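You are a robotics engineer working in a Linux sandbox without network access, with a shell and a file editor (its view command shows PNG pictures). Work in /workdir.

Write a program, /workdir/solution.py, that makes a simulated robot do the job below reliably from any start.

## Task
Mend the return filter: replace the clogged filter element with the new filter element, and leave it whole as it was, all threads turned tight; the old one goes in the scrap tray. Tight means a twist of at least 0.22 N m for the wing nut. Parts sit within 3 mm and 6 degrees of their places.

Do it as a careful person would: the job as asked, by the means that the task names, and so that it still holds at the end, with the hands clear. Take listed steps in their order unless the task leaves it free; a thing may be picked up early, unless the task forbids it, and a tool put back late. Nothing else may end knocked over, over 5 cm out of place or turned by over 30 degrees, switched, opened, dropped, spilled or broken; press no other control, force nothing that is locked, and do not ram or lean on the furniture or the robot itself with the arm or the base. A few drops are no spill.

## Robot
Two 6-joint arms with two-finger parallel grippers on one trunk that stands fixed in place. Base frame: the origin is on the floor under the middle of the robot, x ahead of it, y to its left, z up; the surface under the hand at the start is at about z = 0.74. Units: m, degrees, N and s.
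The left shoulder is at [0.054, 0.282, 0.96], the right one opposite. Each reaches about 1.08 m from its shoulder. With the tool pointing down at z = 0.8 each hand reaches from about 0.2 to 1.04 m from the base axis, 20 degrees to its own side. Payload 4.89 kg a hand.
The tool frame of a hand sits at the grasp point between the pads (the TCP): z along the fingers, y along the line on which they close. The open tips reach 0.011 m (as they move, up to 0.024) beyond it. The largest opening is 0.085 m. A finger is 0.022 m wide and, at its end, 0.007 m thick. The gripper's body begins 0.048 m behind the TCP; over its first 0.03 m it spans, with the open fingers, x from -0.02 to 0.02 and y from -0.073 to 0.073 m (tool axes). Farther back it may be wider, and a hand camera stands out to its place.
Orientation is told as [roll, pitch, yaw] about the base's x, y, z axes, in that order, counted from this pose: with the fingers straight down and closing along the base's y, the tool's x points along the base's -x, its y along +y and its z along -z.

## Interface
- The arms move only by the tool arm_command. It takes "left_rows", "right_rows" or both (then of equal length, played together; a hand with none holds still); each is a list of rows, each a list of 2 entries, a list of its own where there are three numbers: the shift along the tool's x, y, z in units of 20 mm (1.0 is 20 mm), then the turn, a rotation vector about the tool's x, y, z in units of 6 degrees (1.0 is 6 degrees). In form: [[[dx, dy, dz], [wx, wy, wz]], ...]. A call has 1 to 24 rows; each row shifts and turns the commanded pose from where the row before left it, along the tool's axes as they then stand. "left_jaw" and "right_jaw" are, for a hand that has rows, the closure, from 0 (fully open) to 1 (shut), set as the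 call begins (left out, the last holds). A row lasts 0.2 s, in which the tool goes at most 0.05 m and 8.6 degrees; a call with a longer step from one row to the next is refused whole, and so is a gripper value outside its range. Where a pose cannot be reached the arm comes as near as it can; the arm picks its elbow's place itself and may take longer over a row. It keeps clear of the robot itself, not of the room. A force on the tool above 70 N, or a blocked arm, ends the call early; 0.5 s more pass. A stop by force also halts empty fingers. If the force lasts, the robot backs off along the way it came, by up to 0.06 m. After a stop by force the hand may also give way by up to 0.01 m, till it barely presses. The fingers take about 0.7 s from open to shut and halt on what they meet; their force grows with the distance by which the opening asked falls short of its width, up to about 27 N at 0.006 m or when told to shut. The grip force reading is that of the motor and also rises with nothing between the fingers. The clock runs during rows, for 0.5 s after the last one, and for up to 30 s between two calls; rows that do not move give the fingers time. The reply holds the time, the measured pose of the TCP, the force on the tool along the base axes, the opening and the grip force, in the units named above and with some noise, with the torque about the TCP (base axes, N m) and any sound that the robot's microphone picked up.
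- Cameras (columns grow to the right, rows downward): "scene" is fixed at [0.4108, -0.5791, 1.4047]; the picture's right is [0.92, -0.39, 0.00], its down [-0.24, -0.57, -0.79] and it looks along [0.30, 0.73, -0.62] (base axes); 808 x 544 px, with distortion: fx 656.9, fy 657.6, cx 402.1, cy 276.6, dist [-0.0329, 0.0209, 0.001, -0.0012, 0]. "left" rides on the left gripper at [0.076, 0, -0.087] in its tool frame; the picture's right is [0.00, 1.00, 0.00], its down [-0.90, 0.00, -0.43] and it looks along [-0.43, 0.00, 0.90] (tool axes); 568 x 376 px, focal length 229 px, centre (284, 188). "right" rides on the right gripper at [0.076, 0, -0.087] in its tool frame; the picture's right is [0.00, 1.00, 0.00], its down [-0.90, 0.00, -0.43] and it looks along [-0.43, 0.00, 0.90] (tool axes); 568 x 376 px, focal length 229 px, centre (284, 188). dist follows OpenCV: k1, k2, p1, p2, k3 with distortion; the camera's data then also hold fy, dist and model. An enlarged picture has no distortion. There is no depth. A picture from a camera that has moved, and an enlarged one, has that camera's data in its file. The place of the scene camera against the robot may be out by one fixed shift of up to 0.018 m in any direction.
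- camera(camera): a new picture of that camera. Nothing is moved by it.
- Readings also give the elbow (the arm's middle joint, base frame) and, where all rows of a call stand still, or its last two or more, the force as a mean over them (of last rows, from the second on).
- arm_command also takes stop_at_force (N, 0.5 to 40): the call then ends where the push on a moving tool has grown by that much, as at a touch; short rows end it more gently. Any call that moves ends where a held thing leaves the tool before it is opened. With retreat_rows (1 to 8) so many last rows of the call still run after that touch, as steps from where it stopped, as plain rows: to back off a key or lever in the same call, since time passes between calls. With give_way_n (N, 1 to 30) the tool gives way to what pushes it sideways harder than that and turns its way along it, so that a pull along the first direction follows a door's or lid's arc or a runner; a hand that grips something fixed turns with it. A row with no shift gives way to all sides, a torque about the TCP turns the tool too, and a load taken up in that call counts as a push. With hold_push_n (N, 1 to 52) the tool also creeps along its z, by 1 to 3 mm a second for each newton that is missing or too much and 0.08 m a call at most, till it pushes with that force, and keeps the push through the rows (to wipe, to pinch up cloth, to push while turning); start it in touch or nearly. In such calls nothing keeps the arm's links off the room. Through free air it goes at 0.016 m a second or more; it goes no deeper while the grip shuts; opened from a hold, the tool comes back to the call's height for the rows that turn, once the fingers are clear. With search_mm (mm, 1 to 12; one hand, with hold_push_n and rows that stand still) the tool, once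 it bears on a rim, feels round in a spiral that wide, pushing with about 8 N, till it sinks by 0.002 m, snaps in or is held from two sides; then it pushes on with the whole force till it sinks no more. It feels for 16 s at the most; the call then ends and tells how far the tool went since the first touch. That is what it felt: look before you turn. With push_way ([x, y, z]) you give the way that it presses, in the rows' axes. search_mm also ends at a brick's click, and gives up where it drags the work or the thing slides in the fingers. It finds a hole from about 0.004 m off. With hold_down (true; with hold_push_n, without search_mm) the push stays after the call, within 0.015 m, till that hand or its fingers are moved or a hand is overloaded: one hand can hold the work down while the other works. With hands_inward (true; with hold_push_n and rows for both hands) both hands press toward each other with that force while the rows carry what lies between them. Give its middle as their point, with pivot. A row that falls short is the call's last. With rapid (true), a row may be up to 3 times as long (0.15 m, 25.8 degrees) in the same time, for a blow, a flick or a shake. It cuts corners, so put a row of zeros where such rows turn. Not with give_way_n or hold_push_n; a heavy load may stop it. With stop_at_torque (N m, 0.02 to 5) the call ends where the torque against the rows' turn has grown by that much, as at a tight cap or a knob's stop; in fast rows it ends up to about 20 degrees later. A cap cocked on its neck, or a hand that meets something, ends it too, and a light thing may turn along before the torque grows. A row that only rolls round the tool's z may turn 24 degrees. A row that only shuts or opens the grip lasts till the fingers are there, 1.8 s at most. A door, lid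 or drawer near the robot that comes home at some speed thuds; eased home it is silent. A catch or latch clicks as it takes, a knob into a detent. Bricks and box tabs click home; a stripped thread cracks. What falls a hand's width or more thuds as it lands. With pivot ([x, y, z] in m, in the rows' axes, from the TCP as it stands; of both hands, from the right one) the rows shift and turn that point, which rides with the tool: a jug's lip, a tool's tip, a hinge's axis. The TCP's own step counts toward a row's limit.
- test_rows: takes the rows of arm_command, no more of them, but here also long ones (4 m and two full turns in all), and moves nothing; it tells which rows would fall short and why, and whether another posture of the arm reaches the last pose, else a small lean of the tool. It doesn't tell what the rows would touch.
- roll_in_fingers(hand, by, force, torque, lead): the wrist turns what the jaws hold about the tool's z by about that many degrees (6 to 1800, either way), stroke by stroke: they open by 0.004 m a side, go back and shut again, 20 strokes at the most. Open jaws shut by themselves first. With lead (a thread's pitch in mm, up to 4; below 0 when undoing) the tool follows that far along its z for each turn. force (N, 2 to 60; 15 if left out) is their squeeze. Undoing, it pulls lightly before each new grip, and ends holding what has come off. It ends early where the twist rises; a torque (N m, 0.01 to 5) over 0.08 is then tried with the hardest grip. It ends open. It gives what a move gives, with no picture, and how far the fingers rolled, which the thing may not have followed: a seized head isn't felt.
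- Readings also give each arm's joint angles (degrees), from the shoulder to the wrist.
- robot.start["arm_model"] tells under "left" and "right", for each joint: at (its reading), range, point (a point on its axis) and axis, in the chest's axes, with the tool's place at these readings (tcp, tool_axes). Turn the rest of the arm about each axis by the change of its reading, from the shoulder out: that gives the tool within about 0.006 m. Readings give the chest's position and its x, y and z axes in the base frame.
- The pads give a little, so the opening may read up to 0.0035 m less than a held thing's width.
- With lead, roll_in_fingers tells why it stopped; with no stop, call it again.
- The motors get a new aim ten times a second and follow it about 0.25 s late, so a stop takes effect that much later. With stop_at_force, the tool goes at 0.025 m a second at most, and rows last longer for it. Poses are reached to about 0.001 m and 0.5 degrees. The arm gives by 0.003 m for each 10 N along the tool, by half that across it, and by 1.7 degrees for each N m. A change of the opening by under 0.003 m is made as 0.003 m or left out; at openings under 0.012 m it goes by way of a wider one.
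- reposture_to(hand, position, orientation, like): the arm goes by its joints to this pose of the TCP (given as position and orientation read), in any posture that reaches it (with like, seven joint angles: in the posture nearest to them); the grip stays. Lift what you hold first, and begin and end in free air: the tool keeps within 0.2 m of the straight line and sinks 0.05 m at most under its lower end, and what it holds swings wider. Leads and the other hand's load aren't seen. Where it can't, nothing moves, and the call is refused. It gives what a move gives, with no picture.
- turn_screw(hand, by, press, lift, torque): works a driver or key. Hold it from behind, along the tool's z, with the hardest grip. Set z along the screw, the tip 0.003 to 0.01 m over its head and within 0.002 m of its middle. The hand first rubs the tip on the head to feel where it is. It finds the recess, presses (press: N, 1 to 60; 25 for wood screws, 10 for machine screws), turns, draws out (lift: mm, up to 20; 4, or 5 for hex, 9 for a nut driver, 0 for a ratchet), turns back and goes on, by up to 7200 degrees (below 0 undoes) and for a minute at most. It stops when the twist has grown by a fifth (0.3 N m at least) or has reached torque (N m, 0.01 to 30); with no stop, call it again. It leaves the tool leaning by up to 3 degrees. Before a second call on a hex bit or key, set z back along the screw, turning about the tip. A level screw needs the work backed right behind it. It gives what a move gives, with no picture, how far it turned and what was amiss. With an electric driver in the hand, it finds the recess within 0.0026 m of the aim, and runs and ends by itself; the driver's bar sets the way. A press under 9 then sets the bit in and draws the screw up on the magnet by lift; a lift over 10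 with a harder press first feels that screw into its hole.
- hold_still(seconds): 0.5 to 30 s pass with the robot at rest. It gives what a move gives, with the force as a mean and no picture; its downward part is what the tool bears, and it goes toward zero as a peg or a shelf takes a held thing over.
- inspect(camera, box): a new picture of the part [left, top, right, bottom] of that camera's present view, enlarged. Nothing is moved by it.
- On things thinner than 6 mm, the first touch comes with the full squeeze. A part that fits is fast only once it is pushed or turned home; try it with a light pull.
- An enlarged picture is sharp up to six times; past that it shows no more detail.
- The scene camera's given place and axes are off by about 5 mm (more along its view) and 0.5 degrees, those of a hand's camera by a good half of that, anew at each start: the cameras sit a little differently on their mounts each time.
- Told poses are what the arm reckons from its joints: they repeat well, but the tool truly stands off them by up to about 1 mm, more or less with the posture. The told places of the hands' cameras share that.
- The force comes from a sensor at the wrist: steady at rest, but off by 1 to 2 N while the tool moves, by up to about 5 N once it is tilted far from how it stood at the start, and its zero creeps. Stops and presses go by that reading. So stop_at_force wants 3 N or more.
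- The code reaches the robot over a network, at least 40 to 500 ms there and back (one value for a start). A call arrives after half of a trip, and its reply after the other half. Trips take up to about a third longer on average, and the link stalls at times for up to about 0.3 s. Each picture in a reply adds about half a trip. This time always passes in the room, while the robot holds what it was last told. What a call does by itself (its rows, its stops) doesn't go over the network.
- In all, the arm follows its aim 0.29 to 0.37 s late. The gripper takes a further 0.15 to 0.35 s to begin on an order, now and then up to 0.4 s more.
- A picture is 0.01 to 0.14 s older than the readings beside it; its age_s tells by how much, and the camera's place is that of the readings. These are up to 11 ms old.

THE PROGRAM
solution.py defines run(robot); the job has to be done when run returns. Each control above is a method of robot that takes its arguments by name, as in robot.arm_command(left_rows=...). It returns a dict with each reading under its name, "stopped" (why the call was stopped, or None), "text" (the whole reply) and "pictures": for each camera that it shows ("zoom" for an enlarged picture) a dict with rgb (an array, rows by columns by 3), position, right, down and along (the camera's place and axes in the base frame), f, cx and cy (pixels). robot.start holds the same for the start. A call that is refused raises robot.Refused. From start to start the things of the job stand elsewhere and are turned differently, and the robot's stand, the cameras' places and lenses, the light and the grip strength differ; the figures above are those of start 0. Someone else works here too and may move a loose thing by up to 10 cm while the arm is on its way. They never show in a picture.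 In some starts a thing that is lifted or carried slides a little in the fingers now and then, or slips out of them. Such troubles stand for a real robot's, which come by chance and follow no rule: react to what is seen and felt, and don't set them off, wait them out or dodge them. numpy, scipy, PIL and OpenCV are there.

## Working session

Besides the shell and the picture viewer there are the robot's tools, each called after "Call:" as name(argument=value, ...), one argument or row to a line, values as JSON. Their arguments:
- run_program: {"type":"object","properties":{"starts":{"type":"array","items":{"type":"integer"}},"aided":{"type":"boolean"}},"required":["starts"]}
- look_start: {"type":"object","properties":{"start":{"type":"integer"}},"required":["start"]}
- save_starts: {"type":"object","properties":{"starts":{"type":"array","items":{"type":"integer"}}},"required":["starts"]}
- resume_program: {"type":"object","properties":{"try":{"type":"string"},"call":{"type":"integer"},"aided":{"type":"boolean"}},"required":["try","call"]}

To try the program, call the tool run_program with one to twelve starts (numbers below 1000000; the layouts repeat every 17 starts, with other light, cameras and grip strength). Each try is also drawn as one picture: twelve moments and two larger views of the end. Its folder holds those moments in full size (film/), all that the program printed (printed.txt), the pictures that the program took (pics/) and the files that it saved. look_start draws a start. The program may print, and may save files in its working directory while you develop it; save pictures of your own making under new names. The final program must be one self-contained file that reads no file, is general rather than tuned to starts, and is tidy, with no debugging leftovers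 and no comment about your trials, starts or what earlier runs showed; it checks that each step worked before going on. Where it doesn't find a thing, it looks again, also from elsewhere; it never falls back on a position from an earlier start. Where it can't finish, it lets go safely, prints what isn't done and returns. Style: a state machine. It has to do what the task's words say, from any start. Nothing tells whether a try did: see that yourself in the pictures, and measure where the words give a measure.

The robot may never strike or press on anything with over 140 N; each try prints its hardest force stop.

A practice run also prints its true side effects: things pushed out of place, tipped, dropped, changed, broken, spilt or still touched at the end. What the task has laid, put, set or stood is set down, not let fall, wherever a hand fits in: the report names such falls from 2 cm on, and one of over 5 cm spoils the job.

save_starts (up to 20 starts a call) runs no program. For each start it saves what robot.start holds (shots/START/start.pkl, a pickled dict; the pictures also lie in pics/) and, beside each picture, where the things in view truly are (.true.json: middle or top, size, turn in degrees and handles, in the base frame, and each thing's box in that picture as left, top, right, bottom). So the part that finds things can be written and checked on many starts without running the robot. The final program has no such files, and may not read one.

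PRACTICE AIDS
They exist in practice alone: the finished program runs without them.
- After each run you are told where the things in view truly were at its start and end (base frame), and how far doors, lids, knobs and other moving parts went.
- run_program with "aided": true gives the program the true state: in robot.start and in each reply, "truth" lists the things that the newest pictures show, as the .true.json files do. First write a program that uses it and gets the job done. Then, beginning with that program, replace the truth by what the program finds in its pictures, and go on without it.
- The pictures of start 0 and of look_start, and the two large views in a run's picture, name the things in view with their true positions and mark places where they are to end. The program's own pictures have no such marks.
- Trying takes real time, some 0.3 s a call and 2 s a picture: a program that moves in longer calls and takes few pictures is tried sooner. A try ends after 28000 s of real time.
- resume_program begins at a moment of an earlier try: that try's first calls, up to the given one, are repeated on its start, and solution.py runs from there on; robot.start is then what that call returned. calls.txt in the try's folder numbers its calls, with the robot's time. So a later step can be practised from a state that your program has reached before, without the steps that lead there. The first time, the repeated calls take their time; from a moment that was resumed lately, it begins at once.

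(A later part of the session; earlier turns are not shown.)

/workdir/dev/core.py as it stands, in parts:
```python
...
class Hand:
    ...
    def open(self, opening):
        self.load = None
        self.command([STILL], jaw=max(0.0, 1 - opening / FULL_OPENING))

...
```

```bash
cd /workdir && cat dev/harness.py dev/build.sh; ls dev runs
```

```text
# ======== development harness (not part of the program) ========
import pickle as _pk, time as _time, traceback as _tb
np.set_printoptions(precision=4, suppress=True, linewidth=200)
_LOG = []
def _log(*a):
    _LOG.append(' '.join(str(x) for x in a))
    if len(_LOG) % 20 == 0: _flush()
def _flush():
    open('log.txt', 'w').write('\n'.join(_LOG) + '\n')
    _pk.dump(_FITS, open('fits.pkl', 'wb'))
_FITS = []
_N = dict(call=0, zoom=0, truth=[])
class _Proxy:
    def __init__(s, robot): s._r = robot; s.start = robot.start; s.Refused = robot.Refused
    def __getattr__(s, name):
        f = getattr(s._r, name)
        def call(**k):
            try: r = f(**k)
            except Exception as e:
                _log('  REFUSED', name, e); raise
            _N['call'] += 1
            if name in ('inspect', 'camera'):
                if name == 'inspect':
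                    _N['zoom'] += 1; r['pictures']['zoom']['n'] = _N['zoom']
                _N['truth'] = r.get('truth', []); _N['reply'] = {k: v for k, v in r.items() if k != 'pictures'}
                _log(f"{_N['call']} {name} z{_N['zoom']} {k.get('box','')}")
                return r
            h = 'left' if 'left_rows' in k else 'right' if 'right_rows' in k else _N.get('h', 'left'); _N['h'] = h
            rows = k.get(h + '_rows', [])
            d = np.sum([x[0] for x in rows], 0) * 20 if rows else 0; w = np.sum([x[1] for x in rows], 0) * 6 if rows else 0
            extra = [l for l in r['text'].split('\n') if l.strip() and not l.startswith(('left_', 'right_', 'clock', 'chest', 'left joints', 'right joints', 'truth')) and 'changed by as much' not in l and 'mean' not in l[:40]]
            _log(f"{_N['call']} t={r['clock']:.0f} {h[0]} n{len(rows)} d={np.round(d,1)} w={np.round(w,1)}", *(f'{a[-6:]}={b:.2f}' for a, b in k.items() if 'rows' not in a),
                 f"p={r[h+'_position']} o={r[h+'_orientation']} F={r[h+'_ft_force']} Tz={r[h+'_ft_torque'][2]} op={r[h+'_opening']} g={r[h+'_grasp_force']}",
                 ('STOP ' + str(r['stopped'])[:90]) if r['stopped'] else '', ' | '.join(e[:110] for e in extra if not (r['stopped'] and str(r['stopped'])[:20] in e)))
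            return r
        return call
def _name(rings):
    for n, v in globals().items():
        if isinstance(v, Part) and v.rings is rings and n != 'NEW': return 'ELEM' if n == 'OLD' else n
    return 'STUD' if rings is STUD_RINGS else 'FILTER' if rings is FILTER_RINGS else '?'
_fit = fit_rings
def fit_rings(view, rings, guess, span, drops=(0.0,), hinge=None):
    f = _fit(view, rings, guess, span, drops, hinge)
    n = _name(rings); key = dict(ELEM='element', STUD='head', FILTER='head').get(n, n.lower())
    tr = [t for t in _N['truth'] if key in t['name'] and t.get('centre') is not None and not (key == 'element' and 'spring' in t['name'])]
    tr = min(tr, key=lambda t: apart(t['centre'], f.centre)) if tr else None
    _log(f"      FIT {n} z{view.picture.get('n')} score={f.score:.2f} c={f.centre} dg={np.round((f.centre-guess)*1000,2)} tilt={f.tilt:.1f}", f"T {tr['centre']} {tr.get('foot_top_z')} tilt {tr.get('tilt')}" if tr else '')
    _FITS.append(dict(n=view.picture.get('n'), name=n, place=view.place, axes=view.axes, guess=guess, span=span, drops=drops, hinge=hinge, fit=tuple(f), truth=tr, reply=_N.get('reply'), where=[x.name for x in _tb.extract_stack()[-5:-1]]))
    return f
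def _wrap(owner, name, show=None):
    f = getattr(owner, name) if owner is not None else globals()[name]
    static = owner is not None and isinstance(owner.__dict__[name], staticmethod)
    def g(*a, **k):
        if show is None: _log('>>', name, *[x.name if isinstance(x, Part) else x.side for x in a if isinstance(x, (Part, Hand))])
        try: r = f(*a, **k)
        except Setback as e:
            if not hasattr(e, 'told'): e.told = True; _log('!! SETBACK', name, e)
            raise
        if show: _log('     ', name, show(r, *a))
        return r
    if owner is None: globals()[name] = g
    else: setattr(owner, name, staticmethod(g) if static else g)
for _n in 'survey align undo strip scrap build tighten check recover give_up pick lay_out set_down thread locate start_nut grasp calibrate'.split(): _wrap(Job, _n)
_wrap(Job, 'check_hold', lambda r, j, h: f'{h.load.name} {r} HOLD tool={np.round(h.axes.T@h.hold*1000,2)} nominal={1000*(h.load.grip+finger_length(h.load.width)):.2f}')
_wrap(Job, 'nut_on_thread', lambda r, *a: r)
_wrap(None, 'wing_angle', lambda r, *a: (r, [t['yaw'] for t in _N['truth'] if 'nut' in t['name']], [t['foot_top_z'][0] for t in _N['truth'] if 'nut' in t['name']], round(a[1][2]-.011, 4)))
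_wrap(None, 'solve_mount', lambda r, *a: (np.round(r[0][:3]*1000, 2), np.round(np.degrees(r[0][3:]), 2), r[1], round(r[2]*1000, 2)))
_wrap(None, 'find_tray', lambda r, *a: r)
_wrap(None, 'likely_places', lambda r, *a: [np.round(p[:2], 3).tolist() for p in r])
_run = run
def run(robot):
    try: _run(_Proxy(robot))
    except BaseException:
        _log(_tb.format_exc()); raise
    finally: _flush()
#!/bin/sh
cd /workdir; cat dev/core.py dev/harness.py > solution.py; python3 -c "import solution" && echo built
dev:
build.sh
core.py
e1.py
e2.py
e3.py
e4.py
e5.py
e6.py
e7.py
e8.py
harness.py
lib0.py
mont.py
v1.py
vt.py
zp.py

runs:
002_start0
003_start0
004_start0
005_start0
006_start0
007_start0
008_start0
009_start0
010_start1
010_start10
010_start11
010_start13
010_start14
010_start15
010_start16
010_start3
010_start5
010_start6
010_start8
010_start9
011_start0
011_start1
011_start15
011_start5
```

```bash
cd /workdir && for s in 0 1 5 15; do echo "=== $s"; cat runs/011_start$s/printed.txt | head -30; grep -n '!!\|left the tool\|HOLD' runs/011_start$s/log.txt | cut -c1-200 | head -60; done
```

```text
=== 0
STRIP: there is no room for the filter housing
RECOVER: there is no room for the filter housing
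RECOVER: there is no room for the filter housing
RECOVER: there is no room for the filter housing
RECOVER: there is no room for the filter housing
RECOVER: there is no room for the filter housing
RECOVER: there is no room for the filter housing
RECOVER: there is no room for the filter housing
RECOVER: there is no room for the filter housing
RECOVER: there is no room for the filter housing
RECOVER: there is no room for the filter housing
RECOVER: there is no room for the filter housing
RECOVER: there is no room for the filter housing
RECOVER: there is no room for the filter housing
RECOVER: there is no room for the filter housing
Not done: the clogged filter element isn't in the scrap tray.
Not done: the new filter element isn't in its place.
Not done: the filter housing isn't in its place.
Not done: the sealing collar isn't in its place.
Not done: the wing nut isn't in its place.
Not done: the wing nut hasn't been tightened.
163:      check_hold wing nut True HOLD tool=[-1.37  0.09 28.31] nominal=27.42
190:      check_hold sealing collar True HOLD tool=[ 0.86  0.95 24.4 ] nominal=25.70
222:!! SETBACK lay_out there is no room for the filter housing
238:!! SETBACK lay_out there is no room for the filter housing
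254:!! SETBACK lay_out there is no room for the filter housing
270:!! SETBACK lay_out there is no room for the filter housing
286:!! SETBACK lay_out there is no room for the filter housing
302:!! SETBACK lay_out there is no room for the filter housing
318:!! SETBACK lay_out there is no room for the filter housing
334:!! SETBACK lay_out there is no room for the filter housing
350:!! SETBACK lay_out there is no room for the filter housing
366:!! SETBACK lay_out there is no room for the filter housing
382:!! SETBACK lay_out there is no room for the filter housing
398:!! SETBACK lay_out there is no room for the filter housing
414:!! SETBACK lay_out there is no room for the filter housing
430:!! SETBACK lay_out there is no room for the filter housing
446:!! SETBACK lay_out there is no room for the filter housing
=== 1
STRIP: there is no room for the filter housing
RECOVER: there is no room for the filter housing
RECOVER: there is no room for the filter housing
RECOVER: there is no room for the filter housing
RECOVER: there is no room for the filter housing
RECOVER: there is no room for the filter housing
RECOVER: there is no room for the filter housing
RECOVER: there is no room for the filter housing
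RECOVER: there is no room for the filter housing
RECOVER: there is no room for the filter housing
RECOVER: there is no room for the filter housing
RECOVER: there is no room for the filter housing
RECOVER: there is no room for the filter housing
RECOVER: there is no room for the filter housing
RECOVER: there is no room for the filter housing
Not done: the clogged filter element isn't in the scrap tray.
Not done: the new filter element isn't in its place.
Not done: the filter housing isn't in its place.
Not done: the sealing collar isn't in its place.
Not done: the wing nut isn't in its place.
Not done: the wing nut hasn't been tightened.
165:      check_hold wing nut True HOLD tool=[-1.3  -0.03 28.11] nominal=27.42
192:      check_hold sealing collar True HOLD tool=[ 0.3   1.06 25.  ] nominal=25.70
224:!! SETBACK lay_out there is no room for the filter housing
240:!! SETBACK lay_out there is no room for the filter housing
256:!! SETBACK lay_out there is no room for the filter housing
272:!! SETBACK lay_out there is no room for the filter housing
288:!! SETBACK lay_out there is no room for the filter housing
304:!! SETBACK lay_out there is no room for the filter housing
320:!! SETBACK lay_out there is no room for the filter housing
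336:!! SETBACK lay_out there is no room for the filter housing
352:!! SETBACK lay_out there is no room for the filter housing
368:!! SETBACK lay_out there is no room for the filter housing
384:!! SETBACK lay_out there is no room for the filter housing
400:!! SETBACK lay_out there is no room for the filter housing
416:!! SETBACK lay_out there is no room for the filter housing
432:!! SETBACK lay_out there is no room for the filter housing
448:!! SETBACK lay_out there is no room for the filter housing
=== 5
STRIP: there is no room for the filter housing
RECOVER: there is no room for the filter housing
RECOVER: there is no room for the filter housing
RECOVER: there is no room for the filter housing
RECOVER: there is no room for the filter housing
RECOVER: there is no room for the filter housing
RECOVER: there is no room for the filter housing
RECOVER: there is no room for the filter housing
RECOVER: there is no room for the filter housing
RECOVER: there is no room for the filter housing
RECOVER: there is no room for the filter housing
RECOVER: there is no room for the filter housing
RECOVER: there is no room for the filter housing
RECOVER: there is no room for the filter housing
RECOVER: there is no room for the filter housing
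Not done: the clogged filter element isn't in the scrap tray.
Not done: the new filter element isn't in its place.
Not done: the filter housing isn't in its place.
Not done: the sealing collar isn't in its place.
Not done: the wing nut isn't in its place.
Not done: the wing nut hasn't been tightened.
161:      check_hold wing nut True HOLD tool=[ 0.08  0.2  27.73] nominal=27.42
188:      check_hold sealing collar True HOLD tool=[ 0.61 -0.16 24.5 ] nominal=25.70
220:!! SETBACK lay_out there is no room for the filter housing
236:!! SETBACK lay_out there is no room for the filter housing
252:!! SETBACK lay_out there is no room for the filter housing
268:!! SETBACK lay_out there is no room for the filter housing
284:!! SETBACK lay_out there is no room for the filter housing
300:!! SETBACK lay_out there is no room for the filter housing
316:!! SETBACK lay_out there is no room for the filter housing
332:!! SETBACK lay_out there is no room for the filter housing
348:!! SETBACK lay_out there is no room for the filter housing
364:!! SETBACK lay_out there is no room for the filter housing
380:!! SETBACK lay_out there is no room for the filter housing
396:!! SETBACK lay_out there is no room for the filter housing
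412:!! SETBACK lay_out there is no room for the filter housing
428:!! SETBACK lay_out there is no room for the filter housing
444:!! SETBACK lay_out there is no room for the filter housing
=== 15
STRIP: the filter housing slipped out
STRIP: the element spring didn't come to stand
RECOVER: the element spring didn't come to stand
RECOVER: the element spring didn't come to stand
RECOVER: the element spring slipped out
RECOVER: the element spring is not to be seen
BUILD: the element spring is not to be seen
BUILD: the element spring is not to be seen
BUILD: the element spring is not to be seen
BUILD: the element spring is not to be seen
BUILD: the element spring is not to be seen
BUILD: the element spring is not to be seen
BUILD: the element spring is not to be seen
BUILD: the element spring is not to be seen
BUILD: the element spring is not to be seen
Not done: the element spring isn't in its place.
Not done: the filter housing isn't in its place.
Not done: the sealing collar isn't in its place.
Not done: the wing nut isn't in its place.
Not done: the wing nut hasn't been tightened.
154:      check_hold wing nut True HOLD tool=[ 0.71 -0.25 27.6 ] nominal=27.42
181:      check_hold sealing collar True HOLD tool=[ 0.68 -0.83 24.55] nominal=25.70
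203:146 t=227 l n7 d=[ -20.1 -230.     0.6] w=[0. 0. 0.] p=[0.6414, 0.0055, 0.9739] o=[0.2, -0.1, 0.2] F=[0.6, -1.1, -1.7] Tz=-0.04 op=0.0053 g=2.1 STOP stopped in row 4 (left hand): the held thing le
204:!! SETBACK lay_out the filter housing slipped out
237:      check_hold element spring True HOLD tool=[-4.14 -0.41 31.35] nominal=25.89
240:!! SETBACK set_down the element spring didn't come to stand
252:      check_hold element spring True HOLD tool=[-7.17 -0.83 34.05] nominal=25.89
255:!! SETBACK set_down the element spring didn't come to stand
267:      check_hold element spring True HOLD tool=[-7.45 -0.91 34.18] nominal=25.89
270:!! SETBACK set_down the element spring didn't come to stand
282:      check_hold element spring True HOLD tool=[-7.53 -0.97 34.28] nominal=25.89
283:190 t=290 l n6 d=[  7.    0.3 152.7] w=[0. 0. 0.] p=[0.7532, 0.2912, 0.783] o=[0.1, -0.1, 0.2] F=[0.7, -1.5, -1.7] Tz=-0.04 op=0.0 g=21.6 STOP stopped in row 6 (left hand): the held thing left the
284:!! SETBACK set_down the element spring slipped out
335:!! SETBACK locate the element spring is not to be seen
360:      check_hold magnet ring True HOLD tool=[ 0.   -0.66 23.44] nominal=25.03
387:      check_hold bypass disc True HOLD tool=[ 0.08 -0.75 22.97] nominal=23.84
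415:      check_hold clogged filter element True HOLD tool=[ 0.23 -0.96 50.85] nominal=50.99
466:      check_hold clogged filter element True HOLD tool=[ 1.23  0.72 50.11] nominal=50.99
500:      check_hold new filter element True HOLD tool=[ 0.97 -0.7  50.22] nominal=50.99
535:      check_hold bypass disc True HOLD tool=[ 0.18 -0.81 24.55] nominal=23.84
569:      check_hold magnet ring True HOLD tool=[ 0.42 -0.69 25.9 ] nominal=25.03
631:!! SETBACK locate the element spring is not to be seen
685:!! SETBACK locate the element spring is not to be seen
741:!! SETBACK locate the element spring is not to be seen
797:!! SETBACK locate the element spring is not to be seen
853:!! SETBACK locate the element spring is not to be seen
909:!! SETBACK locate the element spring is not to be seen
965:!! SETBACK locate the element spring is not to be seen
1021:!! SETBACK locate the element spring is not to be seen
1077:!! SETBACK locate the element spring is not to be seen
```

```bash
cd /workdir && sed -n 186,290p runs/011_start15/log.txt | cut -c1-260
```

```text
>> strip
134 t=208 l n7 d=[   0.     0.  -162.7] w=[0. 0. 0.] p=[0.77, 0.2005, 0.9272] o=[-0.2, 0.1, 0.1] F=[0.7, -1.6, -2.1] Tz=-0.02 op=0.0423 g=0.0  
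135 t=210 l n5 d=[-116.  -112.7   -0.8] w=[0. 0. 0.] p=[0.8857, 0.0877, 0.9286] o=[-0.1, 0.1, 0.1] F=[0.3, -1.7, -1.1] Tz=-0.02 op=0.0423 g=0.0  
136 t=211 l n1 d=[0 0 0] w=[0 0 0] ft_jaw=0.07 p=[0.8859, 0.088, 0.9285] o=[-0.2, 0.1, 0.1] F=[0.5, -1.0, -1.1] Tz=-0.03 op=0.0796 g=0.0  
137 inspect z26 [236, 171, 330, 234]
      FIT STUD z26 score=0.82 c=[0.886  0.0876 0.881 ] dg=[-0.08 -0.16  0.  ] tilt=0.0 T [0.885, 0.089, 0.814] [0.748, 0.881] tilt 0
138 inspect z27 [221, 147, 345, 229]
      FIT HOUSING z27 score=0.94 c=[0.8856 0.0876 0.863 ] dg=[-0.47 -0.25  0.  ] tilt=0.0 T [0.885, 0.089, 0.82] [0.778, 0.863] tilt 0
>> grasp left filter housing
139 t=213 l n2 d=[ 0.3 -0.4 42.2] w=[0. 0. 0.] p=[0.8857, 0.0883, 0.8868] o=[-0.2, 0.2, 0.1] F=[1.2, -1.6, -1.4] Tz=-0.02 op=0.0796 g=0.0  
140 t=216 l n10 d=[ 0.1 -0.7 36.5] w=[0. 0. 0.] _force=6.00 p=[0.8858, 0.0868, 0.8498] o=[-0.2, 0.2, 0.1] F=[0.5, -0.8, -0.5] Tz=-0.04 op=0.0796 g=0.2  
141 t=218 l n1 d=[0 0 0] w=[0 0 0] ft_jaw=1.00 p=[0.8861, 0.0878, 0.8501] o=[-0.1, 0.1, 0.1] F=[-0.2, 3.8, 0.6] Tz=-0.04 op=0.0589 g=27.8  
142 t=220 l n5 d=[  0.   0. -20.] w=[0. 0. 0.] p=[0.8863, 0.0868, 0.8686] o=[-0.1, 0.1, 0.1] F=[0.5, 1.9, -3.6] Tz=-0.03 op=0.0589 g=27.5  
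143 t=222 l n5 d=[   7.1    2.9 -104.5] w=[0. 0. 0.] p=[0.8785, 0.0892, 0.9735] o=[0.0, 0.2, 0.1] F=[0.4, -0.8, -3.9] Tz=-0.01 op=0.0589 g=27.5  
>> lay_out left
144 t=225 l n8 d=[248.5  40.8   0.4] w=[0. 0. 0.] p=[0.6299, 0.13, 0.9737] o=[-0.1, 0.1, 0.1] F=[0.9, -0.8, -3.7] Tz=-0.02 op=0.0589 g=27.4  
145 camera z27 
146 t=227 l n7 d=[ -20.1 -230.     0.6] w=[0. 0. 0.] p=[0.6414, 0.0055, 0.9739] o=[0.2, -0.1, 0.2] F=[0.6, -1.1, -1.7] Tz=-0.04 op=0.0053 g=2.1 STOP stopped in row 4 (left hand): the held thing left the tool; the commanded pose is now the  heard: thud
!! SETBACK lay_out the filter housing slipped out
>> recover
147 t=229 l n0 d=0 w=0 econds=1.50 p=[0.6413, 0.0058, 0.9742] o=[0.1, -0.1, 0.2] F=[0.3, -1.3, -1.6] Tz=-0.04 op=0.0 g=21.2  
148 t=231 l n1 d=[0 0 0] w=[0 0 0] ft_jaw=0.07 p=[0.6413, 0.0057, 0.9742] o=[0.1, -0.1, 0.2] F=[0.7, -1.3, -1.9] Tz=-0.03 op=0.0791 g=0.1  
>> locate left filter housing
149 t=232 l n2 d=[ 0.   0.1 46.2] w=[0. 0. 0.] p=[0.6411, 0.0057, 0.928] o=[0.1, -0.1, 0.2] F=[0.6, -1.3, -1.4] Tz=-0.01 op=0.0791 g=0.0  
150 inspect z28 [212, 120, 355, 215]
      FIT HOUSING z28 score=0.07 c=[0.6476 0.0177 0.825 ] dg=[ 6.28 11.91  0.  ] tilt=0.0 T [0.632, 0.076, 0.783] [0.74, 0.825] tilt 0
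151 inspect z29 [43, 0, 524, 318]
      likely_places [[0.633, 0.075]]
152 inspect z30 [303, 120, 424, 200]
      FIT HOUSING z30 score=0.96 c=[0.6328 0.0747 0.825 ] dg=[-0.08  0.02  0.  ] tilt=0.0 T [0.632, 0.076, 0.783] [0.74, 0.825] tilt 0
>> strip
153 t=236 l n8 d=[-244.9   81.9    0. ] w=[0. 0. 0.] p=[0.886, 0.0884, 0.9282] o=[0.0, -0.1, 0.1] F=[0.3, -0.4, -1.5] Tz=0.0 op=0.0791 g=0.1  
154 t=237 l n1 d=[0 0 0] w=[0 0 0] ft_jaw=0.55 p=[0.8861, 0.0886, 0.928] o=[0.1, -0.1, 0.2] F=[0.7, -1.0, -0.9] Tz=-0.02 op=0.038 g=0.0  
155 inspect z31 [234, 171, 329, 234]
      FIT STUD z31 score=0.80 c=[0.8858 0.0877 0.881 ] dg=[-0.16  0.06  0.  ] tilt=0.0 T [0.885, 0.089, 0.814] [0.748, 0.881] tilt 0
156 inspect z32 [234, 155, 329, 218]
      FIT SPRING z32 score=0.49 c=[0.8852 0.0879 0.857 ] dg=[-0.76  0.21  0.  ] tilt=0.0 T [0.885, 0.089, 0.851] [0.845, 0.857] tilt 0
>> grasp left element spring
157 t=239 l n2 d=[ 0.9 -0.7 42.6] w=[0. 0. 0.] p=[0.8853, 0.0878, 0.8864] o=[0.1, -0.1, 0.2] F=[0.9, -1.1, -1.2] Tz=-0.02 op=0.038 g=0.1  
158 t=241 l n4 d=[ 0.1  0.1 15.5] w=[0. 0. 0.] _force=6.00 p=[0.8852, 0.0877, 0.8702] o=[0.1, -0.1, 0.2] F=[0.9, -1.2, -1.2] Tz=-0.01 op=0.038 g=0.0  
159 t=242 l n1 d=[0 0 0] w=[0 0 0] ft_jaw=1.00 p=[0.8852, 0.0877, 0.8703] o=[0.1, -0.1, 0.2] F=[1.1, -1.3, -1.6] Tz=-0.02 op=0.0179 g=27.9  
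160 t=244 l n5 d=[  0.   0. -20.] w=[0. 0. 0.] p=[0.8847, 0.0875, 0.89] o=[0.1, -0.1, 0.2] F=[1.0, -0.3, -2.5] Tz=-0.02 op=0.0179 g=27.6  
161 t=246 l n2 d=[  0.   0. -38.] w=[0. 0. 0.] p=[0.885, 0.0875, 0.9279] o=[0.1, -0.1, 0.2] F=[0.4, -1.5, -2.5] Tz=-0.03 op=0.0179 g=27.9  
>> lay_out left
162 t=249 l n7 d=[125.  202.5  -0.1] w=[0. 0. 0.] p=[0.7594, 0.2888, 0.9283] o=[0.1, -0.1, 0.2] F=[0.1, -1.1, -1.5] Tz=-0.02 op=0.0179 g=28.4  
163 camera z32 
>> set_down left
164 t=251 l n1 d=[-0.6  1.2  0.3] w=[0. 0. 0.] p=[0.76, 0.2897, 0.9284] o=[0.1, -0.1, 0.2] F=[0.4, -0.9, -1.2] Tz=-0.02 op=0.0179 g=27.4  
165 inspect z33 [234, 195, 332, 259]
      FIT SPRING z33 score=0.70 c=[0.7641 0.2894 0.9092] dg=[ 4.1  -0.29 -5.93] tilt=-0.1 T [0.76, 0.291, 0.909] [0.903, 0.915] tilt 0
      FIT SPRING z33 score=0.64 c=[0.7642 0.2894 0.9091] dg=[ 0.1  -0.05 -0.11] tilt=0.0 T [0.76, 0.291, 0.909] [0.903, 0.915] tilt 0
      check_hold element spring True HOLD tool=[-4.14 -0.41 31.35] nominal=25.89
166 t=254 l n5 d=[  4.2   0.6 146. ] w=[0. 0. 0.] p=[0.7563, 0.2912, 0.7817] o=[0.0, -0.2, 0.2] F=[0.3, -1.3, -1.4] Tz=0.0 op=0.0179 g=27.7  
167 t=257 l n9 d=[ 0.   0.  15.4] w=[0. 0. 0.] _force=3.50 p=[0.7565, 0.2911, 0.7668] o=[0.1, -0.2, 0.2] F=[0.2, -1.3, -1.8] Tz=-0.03 op=0.0179 g=28.3  
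!! SETBACK set_down the element spring didn't come to stand
>> recover
168 t=259 l n0 d=0 w=0 econds=1.50 p=[0.7564, 0.2911, 0.7668] o=[0.1, -0.1, 0.2] F=[0.0, -1.2, -1.6] Tz=-0.03 op=0.0179 g=27.8  
169 t=261 l n7 d=[   0.     0.  -165.5] w=[0. 0. 0.] p=[0.7557, 0.2913, 0.9317] o=[0.1, -0.1, 0.2] F=[0.8, -1.3, -1.8] Tz=-0.01 op=0.0179 g=28.2  
>> lay_out left
170 t=262 l n1 d=[-4.3 -1.3 -0.6] w=[0. 0. 0.] p=[0.7602, 0.2895, 0.9328] o=[0.1, -0.2, 0.2] F=[0.4, -0.7, -2.1] Tz=-0.03 op=0.0179 g=28.3  
171 camera z33 
>> set_down left
172 t=264 l n1 d=[0.2 0.5 0.5] w=[0. 0. 0.] p=[0.7602, 0.2895, 0.9317] o=[0.1, -0.1, 0.2] F=[0.5, -1.4, -2.0] Tz=-0.02 op=0.0179 g=28.1  
173 inspect z34 [235, 199, 329, 262]
      FIT SPRING z34 score=0.76 c=[0.7677 0.2887 0.9092] dg=[ 3.33 -0.42 -3.13] tilt=-0.6 T [0.76, 0.29, 0.912] [0.906, 0.918] tilt 0
      FIT SPRING z34 score=0.74 c=[0.7674 0.2888 0.9097] dg=[-0.3   0.01  0.43] tilt=0.0 T [0.76, 0.29, 0.912] [0.906, 0.918] tilt 0
      check_hold element spring True HOLD tool=[-7.17 -0.83 34.05] nominal=25.89
174 t=266 l n5 d=[  7.4   1.2 149.3] w=[0. 0. 0.] p=[0.753, 0.2913, 0.783] o=[0.1, -0.2, 0.2] F=[0.8, -0.5, -1.2] Tz=-0.01 op=0.0179 g=27.9  
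175 t=268 l n8 d=[ 0.  0. 14.] w=[0. 0. 0.] _force=3.50 p=[0.753, 0.2913, 0.7686] o=[0.1, -0.2, 0.2] F=[0.6, -0.9, -1.2] Tz=-0.02 op=0.0179 g=27.7  
!! SETBACK set_down the element spring didn't come to stand
>> recover
176 t=271 l n0 d=0 w=0 econds=1.50 p=[0.753, 0.2913, 0.7686] o=[0.1, -0.1, 0.2] F=[0.5, -1.0, -1.2] Tz=-0.02 op=0.0179 g=27.6  
177 t=273 l n7 d=[   0.     0.  -166.4] w=[0. 0. 0.] p=[0.7526, 0.2913, 0.9356] o=[0.1, -0.1, 0.2] F=[0.3, -1.1, -1.9] Tz=-0.02 op=0.0179 g=28.2  
>> lay_out left
178 t=274 l n1 d=[-7.4 -1.3  0.6] w=[0. 0. 0.] p=[0.7597, 0.2893, 0.9347] o=[0.1, -0.2, 0.2] F=[0.5, -1.4, -1.6] Tz=-0.04 op=0.0179 g=27.7  
179 camera z34 
>> set_down left
180 t=275 l n1 d=[-0.3  0.7 -0.3] w=[0. 0. 0.] p=[0.7607, 0.2903, 0.9345] o=[0.1, -0.1, 0.2] F=[0.4, -1.6, -1.7] Tz=-0.02 op=0.0179 g=28.0  
181 inspect z35 [234, 202, 329, 265]
      FIT SPRING z35 score=0.73 c=[0.7683 0.2895 0.9121] dg=[ 0.41 -0.1  -0.33] tilt=-0.4 T [0.761, 0.291, 0.915] [0.909, 0.921] tilt 0
      FIT SPRING z35 score=0.73 c=[0.7682 0.2895 0.9123] dg=[-0.13  0.02  0.21] tilt=0.0 T [0.761, 0.291, 0.915] [0.909, 0.921] tilt 0
      check_hold element spring True HOLD tool=[-7.45 -0.91 34.18] nominal=25.89
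182 t=278 l n6 d=[  8.2   0.5 152.1] w=[0. 0. 0.] p=[0.7521, 0.2916, 0.783] o=[0.1, -0.2, 0.2] F=[0.1, -1.7, -1.5] Tz=-0.03 op=0.0179 g=27.7  
183 t=280 l n8 d=[ 0.   0.  13.8] w=[0. 0. 0.] _force=3.50 p=[0.7523, 0.292, 0.7694] o=[0.1, -0.1, 0.2] F=[0.4, -1.5, -1.5] Tz=-0.02 op=0.0179 g=27.4  
!! SETBACK set_down the element spring didn't come to stand
>> recover
184 t=282 l n0 d=0 w=0 econds=1.50 p=[0.7523, 0.292, 0.7694] o=[0.1, -0.1, 0.2] F=[0.2, -1.3, -1.4] Tz=-0.01 op=0.0179 g=27.9  
185 t=285 l n7 d=[   0.     0.  -165.8] w=[0. 0. 0.] p=[0.7516, 0.291, 0.9352] o=[0.1, -0.1, 0.2] F=[0.5, -0.8, -1.9] Tz=-0.06 op=0.0179 g=27.7  
>> lay_out left
186 t=286 l n1 d=[-8.4 -1.   0. ] w=[0. 0. 0.] p=[0.7603, 0.2895, 0.9353] o=[0.1, -0.1, 0.2] F=[0.4, -1.8, -2.0] Tz=-0.05 op=0.0179 g=28.5  
187 camera z35 
>> set_down left
188 t=287 l n1 d=[0.3 0.5 0.1] w=[0. 0. 0.] p=[0.7594, 0.2906, 0.9351] o=[0.0, -0.1, 0.2] F=[0.2, -1.8, -1.6] Tz=-0.04 op=0.0179 g=27.5  
189 inspect z36 [234, 203, 329, 265]
      FIT SPRING z36 score=0.76 c=[0.7676 0.2896 0.9121] dg=[ 0.64 -0.18 -0.84] tilt=-0.8 T [0.76, 0.291, 0.916] [0.91, 0.922] tilt 0
      FIT SPRING z36 score=0.72 c=[0.767  0.2897 0.9128] dg=[-0.56  0.07  0.74] tilt=0.0 T [0.76, 0.291, 0.916] [0.91, 0.922] tilt 0
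      check_hold element spring True HOLD tool=[-7.53 -0.97 34.28] nominal=25.89
190 t=290 l n6 d=[  7.    0.3 152.7] w=[0. 0. 0.] p=[0.7532, 0.2912, 0.783] o=[0.1, -0.1, 0.2] F=[0.7, -1.5, -1.7] Tz=-0.04 op=0.0 g=21.6 STOP stopped in row 6 (left hand): the held thing left the tool; the commanded pose is now the  
!! SETBACK set_down the element spring slipped out
>> recover
191 t=292 l n0 d=0 w=0 econds=1.50 p=[0.7532, 0.2912, 0.783] o=[0.1, -0.1, 0.2] F=[0.9, -1.3, -1.7] Tz=-0.04 op=0.0 g=21.5  
192 t=294 l n1 d=[0 0 0] w=[0 0 0] ft_jaw=0.55 p=[0.7532, 0.2911, 0.7831] o=[0.1, -0.1, 0.2] F=[0.9, -1.5, -1.7] Tz=-0.02 op=0.038 g=0.0  
193 t=296 l n6 d=[   0.     0.  -144.9] w=[0. 0. 0.] p=[0.7531, 0.2912, 0.9285] o=[0.1, -0.2, 0.2] F=[0.0, -1.7, -1.9] Tz=-0.04 op=0.038 g=0.1  
>> locate left element spring
194 t=297 l n1 d=[-0.1  0.   0.5] w=[0. 0. 0.] p=[0.7532, 0.2912, 0.9273] o=[0.1, -0.1, 0.2] F=[0.7, -1.9, -1.6] Tz=-0.02 op=0.038 g=0.0  
```

```bash
cd /workdir && sed -n 495,590p runs/011_start15/log.txt | cut -c1-230
```

```text
321 t=479 l n7 d=[   0.    0. -161.] w=[0. 0. 0.] p=[0.8698, 0.31, 0.9523] o=[0.2, -0.1, 0.2] F=[0.8, -1.3, -2.8] Tz=-0.02 op=0.0444 g=28.0  
322 t=481 l n7 d=[ -15.9 -221.7    0.2] w=[0. 0. 0.] p=[0.8862, 0.0876, 0.9512] o=[0.2, -0.1, 0.2] F=[2.0, -1.3, -2.1] Tz=-0.03 op=0.0444 g=28.0  
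323 inspect z77 [199, 173, 366, 283]
      FIT ELEM z77 score=0.86 c=[0.8854 0.0871 0.9449] dg=[-0.84 -0.53  0.82] tilt=-0.0 T [0.885, 0.089, 0.922] [0.9, 0.944] tilt 0
      FIT ELEM z77 score=0.87 c=[0.8853 0.0871 0.945 ] dg=[-0.04 -0.    0.06] tilt=0.0 T [0.885, 0.089, 0.922] [0.9, 0.944] tilt 0
      check_hold new filter element True HOLD tool=[ 0.97 -0.7  50.22] nominal=50.99
>> thread left
324 t=484 l n1 d=[-0.9  1.   9. ] w=[0. 0. 0.] p=[0.8868, 0.089, 0.9424] o=[0.2, -0.1, 0.2] F=[1.0, -0.9, -2.4] Tz=-0.02 op=0.0444 g=27.9  
325 t=485 l n4 d=[0 0 0] w=[0 0 0] p=[0.8867, 0.0889, 0.9424] o=[0.2, -0.1, 0.2] F=[1.1, -1.0, -2.3] Tz=-0.02 op=0.0444 g=27.9  
326 t=486 l n1 d=[-0.4 -0.3  6.2] w=[0. 0. 0.] p=[0.8882, 0.0887, 0.936] o=[0.2, -0.1, 0.2] F=[0.4, -1.0, -2.2] Tz=-0.02 op=0.0444 g=28.2  
327 t=489 l n9 d=[ 0.   0.  12.8] w=[0. 0. 0.] _force=3.50 p=[0.8879, 0.0886, 0.9239] o=[0.2, -0.1, 0.2] F=[0.8, -1.2, -2.0] Tz=-0.01 op=0.0444 g=28.1  
328 t=494 l n24 d=[ 0.   0.  71.7] w=[0. 0. 0.] _force=3.50 p=[0.8879, 0.089, 0.8517] o=[0.2, -0.1, 0.2] F=[1.1, -1.4, -2.4] Tz=-0.03 op=0.0444 g=26.9  
329 t=496 l n3 d=[0. 0. 9.] w=[0. 0. 0.] _force=3.50 p=[0.8878, 0.0889, 0.8435] o=[0.2, 0.0, 0.2] F=[0.0, -1.0, -0.6] Tz=-0.01 op=0.0444 g=27.8  
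330 t=498 l n9 d=[ 0.   0.  12.3] w=[0. 0. 0.] _force=3.50 p=[0.8869, 0.0888, 0.8362] o=[0.1, -0.1, 0.2] F=[0.5, -1.4, -1.6] Tz=-0.01 op=0.0444 g=27.5 STOP stopped in row 7 (left hand): the force on the tool changed by as much as 
331 t=500 l n4 d=[0. 0. 5.] w=[0. 0. 0.] _force=3.50 p=[0.8869, 0.0889, 0.8362] o=[0.2, -0.1, 0.2] F=[0.4, -1.5, -1.5] Tz=-0.02 op=0.0444 g=27.5 STOP stopped in row 3 (left hand): the force on the tool changed by as much as was as
332 t=501 l n1 d=[0 0 0] w=[0 0 0] ft_jaw=0.24 p=[0.8877, 0.0895, 0.836] o=[0.2, -0.1, 0.2] F=[0.7, -1.4, -1.8] Tz=-0.03 op=0.0651 g=0.1  
333 t=503 l n4 d=[  0.   0. -92.] w=[0. 0. 0.] p=[0.8874, 0.0883, 0.9278] o=[0.2, -0.1, 0.2] F=[1.0, -1.3, -1.7] Tz=-0.02 op=0.0651 g=0.1  
334 t=504 l n1 d=[ 1.2 -0.2 -0.2] w=[0. 0. 0.] p=[0.8872, 0.0884, 0.9277] o=[0.2, -0.1, 0.2] F=[0.9, -1.3, -2.1] Tz=-0.03 op=0.0651 g=0.0  
335 inspect z78 [235, 170, 330, 233]
      FIT STUD z78 score=0.84 c=[0.8861 0.0878 0.881 ] dg=[-0.17 -0.3   0.  ] tilt=0.0 T [0.885, 0.089, 0.814] [0.748, 0.881] tilt 0
>> build
>> pick left bypass disc
336 t=506 l n1 d=[0 0 0] w=[0 0 0] ft_jaw=0.27 p=[0.8864, 0.0878, 0.9278] o=[0.2, -0.1, 0.2] F=[1.0, -1.3, -2.1] Tz=-0.03 op=0.0621 g=0.1  
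>> locate left bypass disc
337 t=508 l n8 d=[ 206.2 -157.5   -0.2] w=[0. 0. 0.] p=[0.6803, -0.0697, 0.927] o=[0.2, -0.2, 0.2] F=[0.6, -1.0, -2.4] Tz=-0.03 op=0.0623 g=0.0  
338 inspect z79 [236, 114, 330, 177]
      FIT BYPASS z79 score=0.69 c=[ 0.6797 -0.0695  0.7489] dg=[-0.49  0.18  0.  ] tilt=0.0 T [0.68, -0.068, 0.744] [0.74, 0.748] tilt 0
339 t=510 l n1 d=[ 0.6  0.2 -1. ] w=[0. 0. 0.] p=[0.6803, -0.0698, 0.928] o=[0.2, -0.1, 0.2] F=[0.7, -1.3, -1.8] Tz=-0.02 op=0.0623 g=0.1  
340 t=511 l n4 d=[  0.6   0.3 134.1] w=[0. 0. 0.] p=[0.6798, -0.0685, 0.7946] o=[0.2, -0.1, 0.2] F=[0.4, -1.1, -1.7] Tz=-0.03 op=0.0623 g=0.1  
341 inspect z80 [223, 162, 340, 239]
      FIT BYPASS z80 score=0.92 c=[ 0.6798 -0.0695  0.7489] dg=[0.12 0.07 0.  ] tilt=0.0 T [0.68, -0.068, 0.744] [0.74, 0.748] tilt 0
>> grasp left bypass disc
342 t=513 l n1 d=[ 0.  -1.  19.3] w=[0. 0. 0.] p=[0.6798, -0.07, 0.7752] o=[0.2, -0.1, 0.2] F=[0.9, -1.1, -1.4] Tz=-0.02 op=0.0623 g=0.1  
343 t=514 l n3 d=[ 0.   0.5 10.4] w=[0. 0. 0.] _force=6.00 p=[0.6799, -0.0687, 0.7645] o=[0.2, 0.0, 0.2] F=[0.7, -1.5, -1.1] Tz=-0.03 op=0.0621 g=0.1  
344 t=516 l n1 d=[0 0 0] w=[0 0 0] ft_jaw=1.00 p=[0.6799, -0.0688, 0.7647] o=[0.2, -0.1, 0.2] F=[0.5, -1.0, 1.4] Tz=-0.04 op=0.0421 g=28.0  
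345 t=519 l n7 d=[   0.     0.  -163.3] w=[0. 0. 0.] p=[0.6791, -0.0694, 0.9271] o=[0.2, 0.0, 0.2] F=[1.1, -1.0, -1.8] Tz=-0.03 op=0.0421 g=27.6  
346 t=521 l n8 d=[-207.   157.2   -0.9] w=[0. 0. 0.] p=[0.8861, 0.0878, 0.93] o=[0.2, -0.1, 0.2] F=[1.2, -1.7, -2.0] Tz=-0.02 op=0.0421 g=27.3  
347 inspect z81 [211, 177, 354, 272]
      FIT BYPASS z81 score=0.87 c=[0.8859 0.0871 0.9135] dg=[-0.16 -0.72 -0.74] tilt=0.0 T [0.886, 0.089, 0.909] [0.905, 0.913] tilt 0
      FIT BYPASS z81 score=0.87 c=[0.886  0.0871 0.9135] dg=[ 0.02 -0.01 -0.03] tilt=0.0 T [0.886, 0.089, 0.909] [0.905, 0.913] tilt 0
      check_hold bypass disc True HOLD tool=[ 0.18 -0.81 24.55] nominal=23.84
>> thread left
348 t=523 l n1 d=[-0.1  0.7 13.5] w=[0. 0. 0.] p=[0.8853, 0.0889, 0.9166] o=[0.2, -0.1, 0.2] F=[0.6, -1.7, -1.1] Tz=-0.02 op=0.0421 g=27.3  
349 t=524 l n4 d=[0 0 0] w=[0 0 0] p=[0.8854, 0.0888, 0.9162] o=[0.2, -0.1, 0.2] F=[0.3, -1.7, -1.3] Tz=-0.02 op=0.0421 g=27.7  
350 t=526 l n1 d=[-0.8 -0.3  5.7] w=[0. 0. 0.] p=[0.8872, 0.0885, 0.9096] o=[0.2, -0.1, 0.2] F=[0.6, -1.7, -1.4] Tz=-0.03 op=0.0421 g=27.7  
351 t=528 l n9 d=[ 0.   0.  12.1] w=[0. 0. 0.] _force=3.50 p=[0.8867, 0.0882, 0.9037] o=[0.2, -0.1, 0.2] F=[1.4, -1.0, -1.7] Tz=-0.02 op=0.0421 g=27.8 STOP stopped in row 9 (left hand): the force on the tool changed by as much as 
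352 t=530 l n5 d=[0.  0.  6.2] w=[0. 0. 0.] _force=3.50 p=[0.8864, 0.088, 0.8973] o=[0.2, -0.1, 0.2] F=[0.5, -1.5, -1.4] Tz=-0.01 op=0.0421 g=27.9  
353 t=533 l n12 d=[ 0.   0.  35.8] w=[0. 0. 0.] _force=3.50 p=[0.8864, 0.0886, 0.8614] o=[0.2, -0.1, 0.2] F=[0.2, -0.6, -1.7] Tz=-0.02 op=0.0421 g=28.3  
354 t=536 l n8 d=[ 0.   0.  11.9] w=[0. 0. 0.] _force=3.50 p=[0.8863, 0.0885, 0.8539] o=[0.2, -0.1, 0.2] F=[0.0, -0.9, -0.5] Tz=0.0 op=0.0421 g=27.7 STOP stopped in row 8 (left hand): the force on the tool changed by as much as wa
355 t=537 l n1 d=[0 0 0] w=[0 0 0] ft_jaw=0.27 p=[0.8863, 0.0885, 0.8539] o=[0.2, -0.1, 0.2] F=[0.4, -1.0, -1.0] Tz=0.0 op=0.0623 g=0.0  
356 t=538 l n3 d=[  0.    0.  -74.1] w=[0. 0. 0.] p=[0.8869, 0.0884, 0.9268] o=[0.2, -0.1, 0.2] F=[0.6, -0.6, -1.7] Tz=-0.03 op=0.0623 g=0.1  
357 t=540 l n1 d=[ 0.8 -0.6 -1.2] w=[0. 0. 0.] p=[0.8863, 0.0877, 0.9293] o=[0.2, -0.1, 0.2] F=[0.6, -1.6, -1.9] Tz=-0.02 op=0.0623 g=0.0  
358 inspect z82 [236, 170, 330, 233]
      FIT STUD z82 score=0.86 c=[0.8861 0.0877 0.881 ] dg=[ 0.08 -0.11  0.  ] tilt=0.0 T [0.885, 0.089, 0.814] [0.748, 0.881] tilt 0
>> build
>> pick left magnet ring
359 t=541 l n1 d=[0 0 0] w=[0 0 0] ft_jaw=0.39 p=[0.8863, 0.0879, 0.9292] o=[0.2, -0.1, 0.2] F=[0.7, -1.3, -1.8] Tz=-0.02 op=0.0524 g=0.0  
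>> locate left magnet ring
360 t=544 l n7 d=[205.4 132.1   1.2] w=[0. 0. 0.] p=[0.6806, 0.2196, 0.9277] o=[0.1, -0.3, 0.2] F=[0.4, -0.7, -2.3] Tz=-0.03 op=0.0524 g=0.0  
361 inspect z83 [236, 115, 331, 177]
      FIT MAGNET z83 score=0.90 c=[0.6809 0.2196 0.7489] dg=[-0.03 -0.38  0.  ] tilt=0.0 T [0.681, 0.221, 0.744] [0.74, 0.748] tilt 0
362 t=545 l n1 d=[-0.3 -0.  -0.3] w=[0. 0. 0.] p=[0.6808, 0.2193, 0.9277] o=[0.2, -0.1, 0.2] F=[0.8, -1.1, -2.1] Tz=-0.02 op=0.0524 g=0.0  
363 t=547 l n4 d=[ -0.1   0.3 133.8] w=[0. 0. 0.] p=[0.6807, 0.2196, 0.7937] o=[0.2, 0.0, 0.2] F=[0.6, -1.1, -1.4] Tz=-0.01 op=0.0524 g=0.1  
364 inspect z84 [234, 171, 331, 235]
      FIT MAGNET z84 score=1.03 c=[0.681  0.2197 0.7489] dg=[0.13 0.15 0.  ] tilt=0.0 T [0.681, 0.221, 0.744] [0.74, 0.748] tilt 0
>> grasp left magnet ring
365 t=548 l n1 d=[-0.3  0.1 17.3] w=[0. 0. 0.] p=[0.6812, 0.2205, 0.7768] o=[0.2, -0.1, 0.2] F=[1.4, -1.3, -1.0] Tz=-0.02 op=0.0524 g=0.0  
366 t=550 l n3 d=[ 0.2 -0.8 10.9] w=[0. 0. 0.] _force=6.00 p=[0.6811, 0.2198, 0.766] o=[0.2, -0.1, 0.2] F=[0.4, -0.9, -1.4] Tz=-0.02 op=0.0524 g=0.1  
367 t=552 l n1 d=[0 0 0] w=[0 0 0] ft_jaw=1.00 p=[0.6811, 0.2198, 0.7662] o=[0.1, -0.1, 0.2] F=[0.3, -1.0, -1.1] Tz=-0.02 op=0.032 g=27.6  
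368 t=554 l n7 d=[   0.     0.  -161.8] w=[0. 0. 0.] p=[0.6806, 0.219, 0.9274] o=[0.2, -0.1, 0.2] F=[0.6, -1.3, -2.6] Tz=-0.03 op=0.032 g=26.9  
369 t=556 l n7 d=[-205.5 -131.3   -0.6] w=[0. 0. 0.] p=[0.8871, 0.0879, 0.9282] o=[0.2, -0.1, 0.2] F=[0.0, -1.0, -2.0] Tz=-0.02 op=0.032 g=28.0  
370 inspect z85 [223, 185, 342, 264]
      FIT MAGNET z85 score=0.88 c=[0.8868 0.0873 0.9101] dg=[-0.27 -0.6  -0.71] tilt=-0.2 T [0.886, 0.089, 0.906] [0.902, 0.91] tilt 0
      FIT MAGNET z85 score=0.87 c=[0.8867 0.0873 0.9103] dg=[-0.11  0.    0.15] tilt=0.0 T [0.886, 0.089, 0.906] [0.902, 0.91] tilt 0
      check_hold magnet ring True HOLD tool=[ 0.42 -0.69 25.9 ] nominal=25.03
>> thread left
371 t=558 l n1 d=[ 0.6  0.4 10.3] w=[0. 0. 0.] p=[0.8862, 0.0888, 0.9179] o=[0.1, -0.1, 0.2] F=[0.6, -1.2, -2.4] Tz=-0.03 op=0.032 g=27.8  
372 t=560 l n4 d=[0 0 0] w=[0 0 0] p=[0.8861, 0.0887, 0.9176] o=[0.2, -0.1, 0.2] F=[0.6, -0.8, -2.3] Tz=-0.03 op=0.032 g=28.2  
373 t=561 l n1 d=[-0.4 -0.4  5.7] w=[0. 0. 0.] p=[0.8866, 0.088, 0.9127] o=[0.2, -0.1, 0.2] F=[0.9, -1.1, -2.1] Tz=-0.01 op=0.032 g=28.0  
374 t=564 l n10 d=[ 0.   0.  13.8] w=[0. 0. 0.] _force=3.50 p=[0.8867, 0.0881, 0.8982] o=[0.2, -0.1, 0.2] F=[0.4, -1.1, -2.0] Tz=-0.02 op=0.032 g=28.1  
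375 t=566 l n10 d=[ 0.   0.  27.3] w=[0. 0. 0.] _force=3.50 p=[0.8864, 0.0881, 0.8713] o=[0.2, -0.1, 0.2] F=[0.3, -1.4, -1.9] Tz=-0.02 op=0.032 g=27.8  
376 t=569 l n9 d=[ 0.   0.  12.4] w=[0. 0. 0.] _force=3.50 p=[0.8864, 0.0882, 0.8631] o=[0.1, -0.1, 0.2] F=[0.4, -0.7, -1.6] Tz=-0.01 op=0.032 g=27.4 STOP stopped in row 9 (left hand): the force on the tool changed by as much as w
377 t=570 l n1 d=[0 0 0] w=[0 0 0] ft_jaw=0.39 p=[0.8864, 0.0882, 0.8631] o=[0.2, -0.1, 0.2] F=[0.6, -1.0, -2.0] Tz=0.0 op=0.0524 g=0.1  
378 t=572 l n3 d=[  0.    0.  -64.9] w=[0. 0. 0.] p=[0.887, 0.0879, 0.9272] o=[0.1, -0.2, 0.2] F=[0.8, -1.1, -2.6] Tz=-0.03 op=0.0524 g=0.0  
379 t=573 l n1 d=[ 0.9 -0.2 -0.8] w=[0. 0. 0.] p=[0.8861, 0.0874, 0.9282] o=[0.2, -0.1, 0.2] F=[1.0, -1.0, -2.5] Tz=-0.01 op=0.0524 g=0.0  
380 inspect z86 [236, 171, 331, 234]
      FIT STUD z86 score=0.87 c=[0.8862 0.0877 0.881 ] dg=[0.03 0.02 0.  ] tilt=0.0 T [0.885, 0.089, 0.814] [0.748, 0.881] tilt 0
>> build
>> pick left element spring
381 t=575 l n1 d=[0 0 0] w=[0 0 0] ft_jaw=0.55 p=[0.8855, 0.0882, 0.9282] o=[0.2, -0.1, 0.2] F=[0.5, -0.8, -2.6] Tz=-0.01 op=0.0384 g=0.1  
>> locate left element spring
382 t=577 l n7 d=[132.3 203.    0.2] w=[0. 0. 0.] p=[0.7524, 0.2907, 0.9283] o=[0.0, -0.3, 0.2] F=[0.7, -1.2, -2.0] Tz=-0.02 op=0.0384 g=0.0  
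383 inspect z87 [237, 116, 331, 179]
      FIT SPRING z87 score=0.14 c=[0.7492 0.2779 0.752 ] dg=[ -4.   -13.33   0.  ] tilt=0.0 T [0.753, 0.279, 0.749] [0.738, 0.76] tilt 90
384 inspect z88 [102, 1, 467, 243]
      likely_places [[0.765, 0.204]]
```

```bash
cd /workdir && cat > /tmp/an.py <<'EOF'
import re,sys,numpy as np
def parse(f):
    out=[]
    for l in open(f):
        m=re.match(r'(\d+) t=(\d+) ([lr]) n(\d+) d=\[([^\]]*)\] w=\[([^\]]*)\].*?p=\[([^\]]*)\] o=\[([^\]]*)\] F=\[([^\]]*)\]',l)
        if m:
            v=lambda s:np.array([float(x) for x in s.replace(',',' ').split()])
            out.append(dict(k=int(m[1]),h=m[3],n=int(m[4]),d=v(m[5]),w=v(m[6]),p=v(m[7])*1000,o=v(m[8]),F=v(m[9]),stop='STOP' in l, jaw='jaw' in l))
    return out
if __name__=='__main__':
  for s in (0,1,5,15):
    L=[c for c in parse(f'runs/011_start{s}/log.txt') if c['h']=='l']
    seq=[];e=np.zeros(3);E=[]
    for a,b in zip(L,L[1:]):
        if b['stop'] or abs(b['w']).sum()>0.3 or abs(a['o'][2])>1:
            if len(seq)>6:E.append(np.array(seq))
            seq=[];e=np.zeros(3);continue
        e=e+(b['p']-a['p'])-b['d']*[-1,1,-1]
        if np.abs(b['d']).sum()>0: seq.append(np.append(e,np.linalg.norm(b['d'])))
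    if len(seq)>6:E.append(np.array(seq))
    d1=np.concatenate([np.diff(x[:,:3],axis=0) for x in E]);d2=np.concatenate([x[2:,:3]-x[:-2,:3] for x in E]);d4=np.concatenate([x[4:,:3]-x[:-4,:3] for x in E])
    print(s,len(d1),d1.std(0).round(2),d2.std(0).round(2),d4.std(0).round(2))
    if s==15:
        for x in E[-6:-3]: print((x-np.append(x[:,:3].mean(0),0)).round(1))
EOF
python3 /tmp/an.py
```

```text
0 103 [0.57 0.61 0.53] [0.58 0.56 0.67] [0.71 0.64 0.76]
1 103 [0.41 0.39 0.48] [0.51 0.46 0.58] [0.61 0.59 0.65]Traceback (most recent call last):
  File "/tmp/an.py", line 21, in <module>
    d1=np.concatenate([np.diff(x[:,:3],axis=0) for x in E]);d2=np.concatenate([x[2:,:3]-x[:-2,:3] for x in E]);d4=np.concatenate([x[4:,:3]-x[:-4,:3] for x in E])
ValueError: need at least one array to concatenate
```

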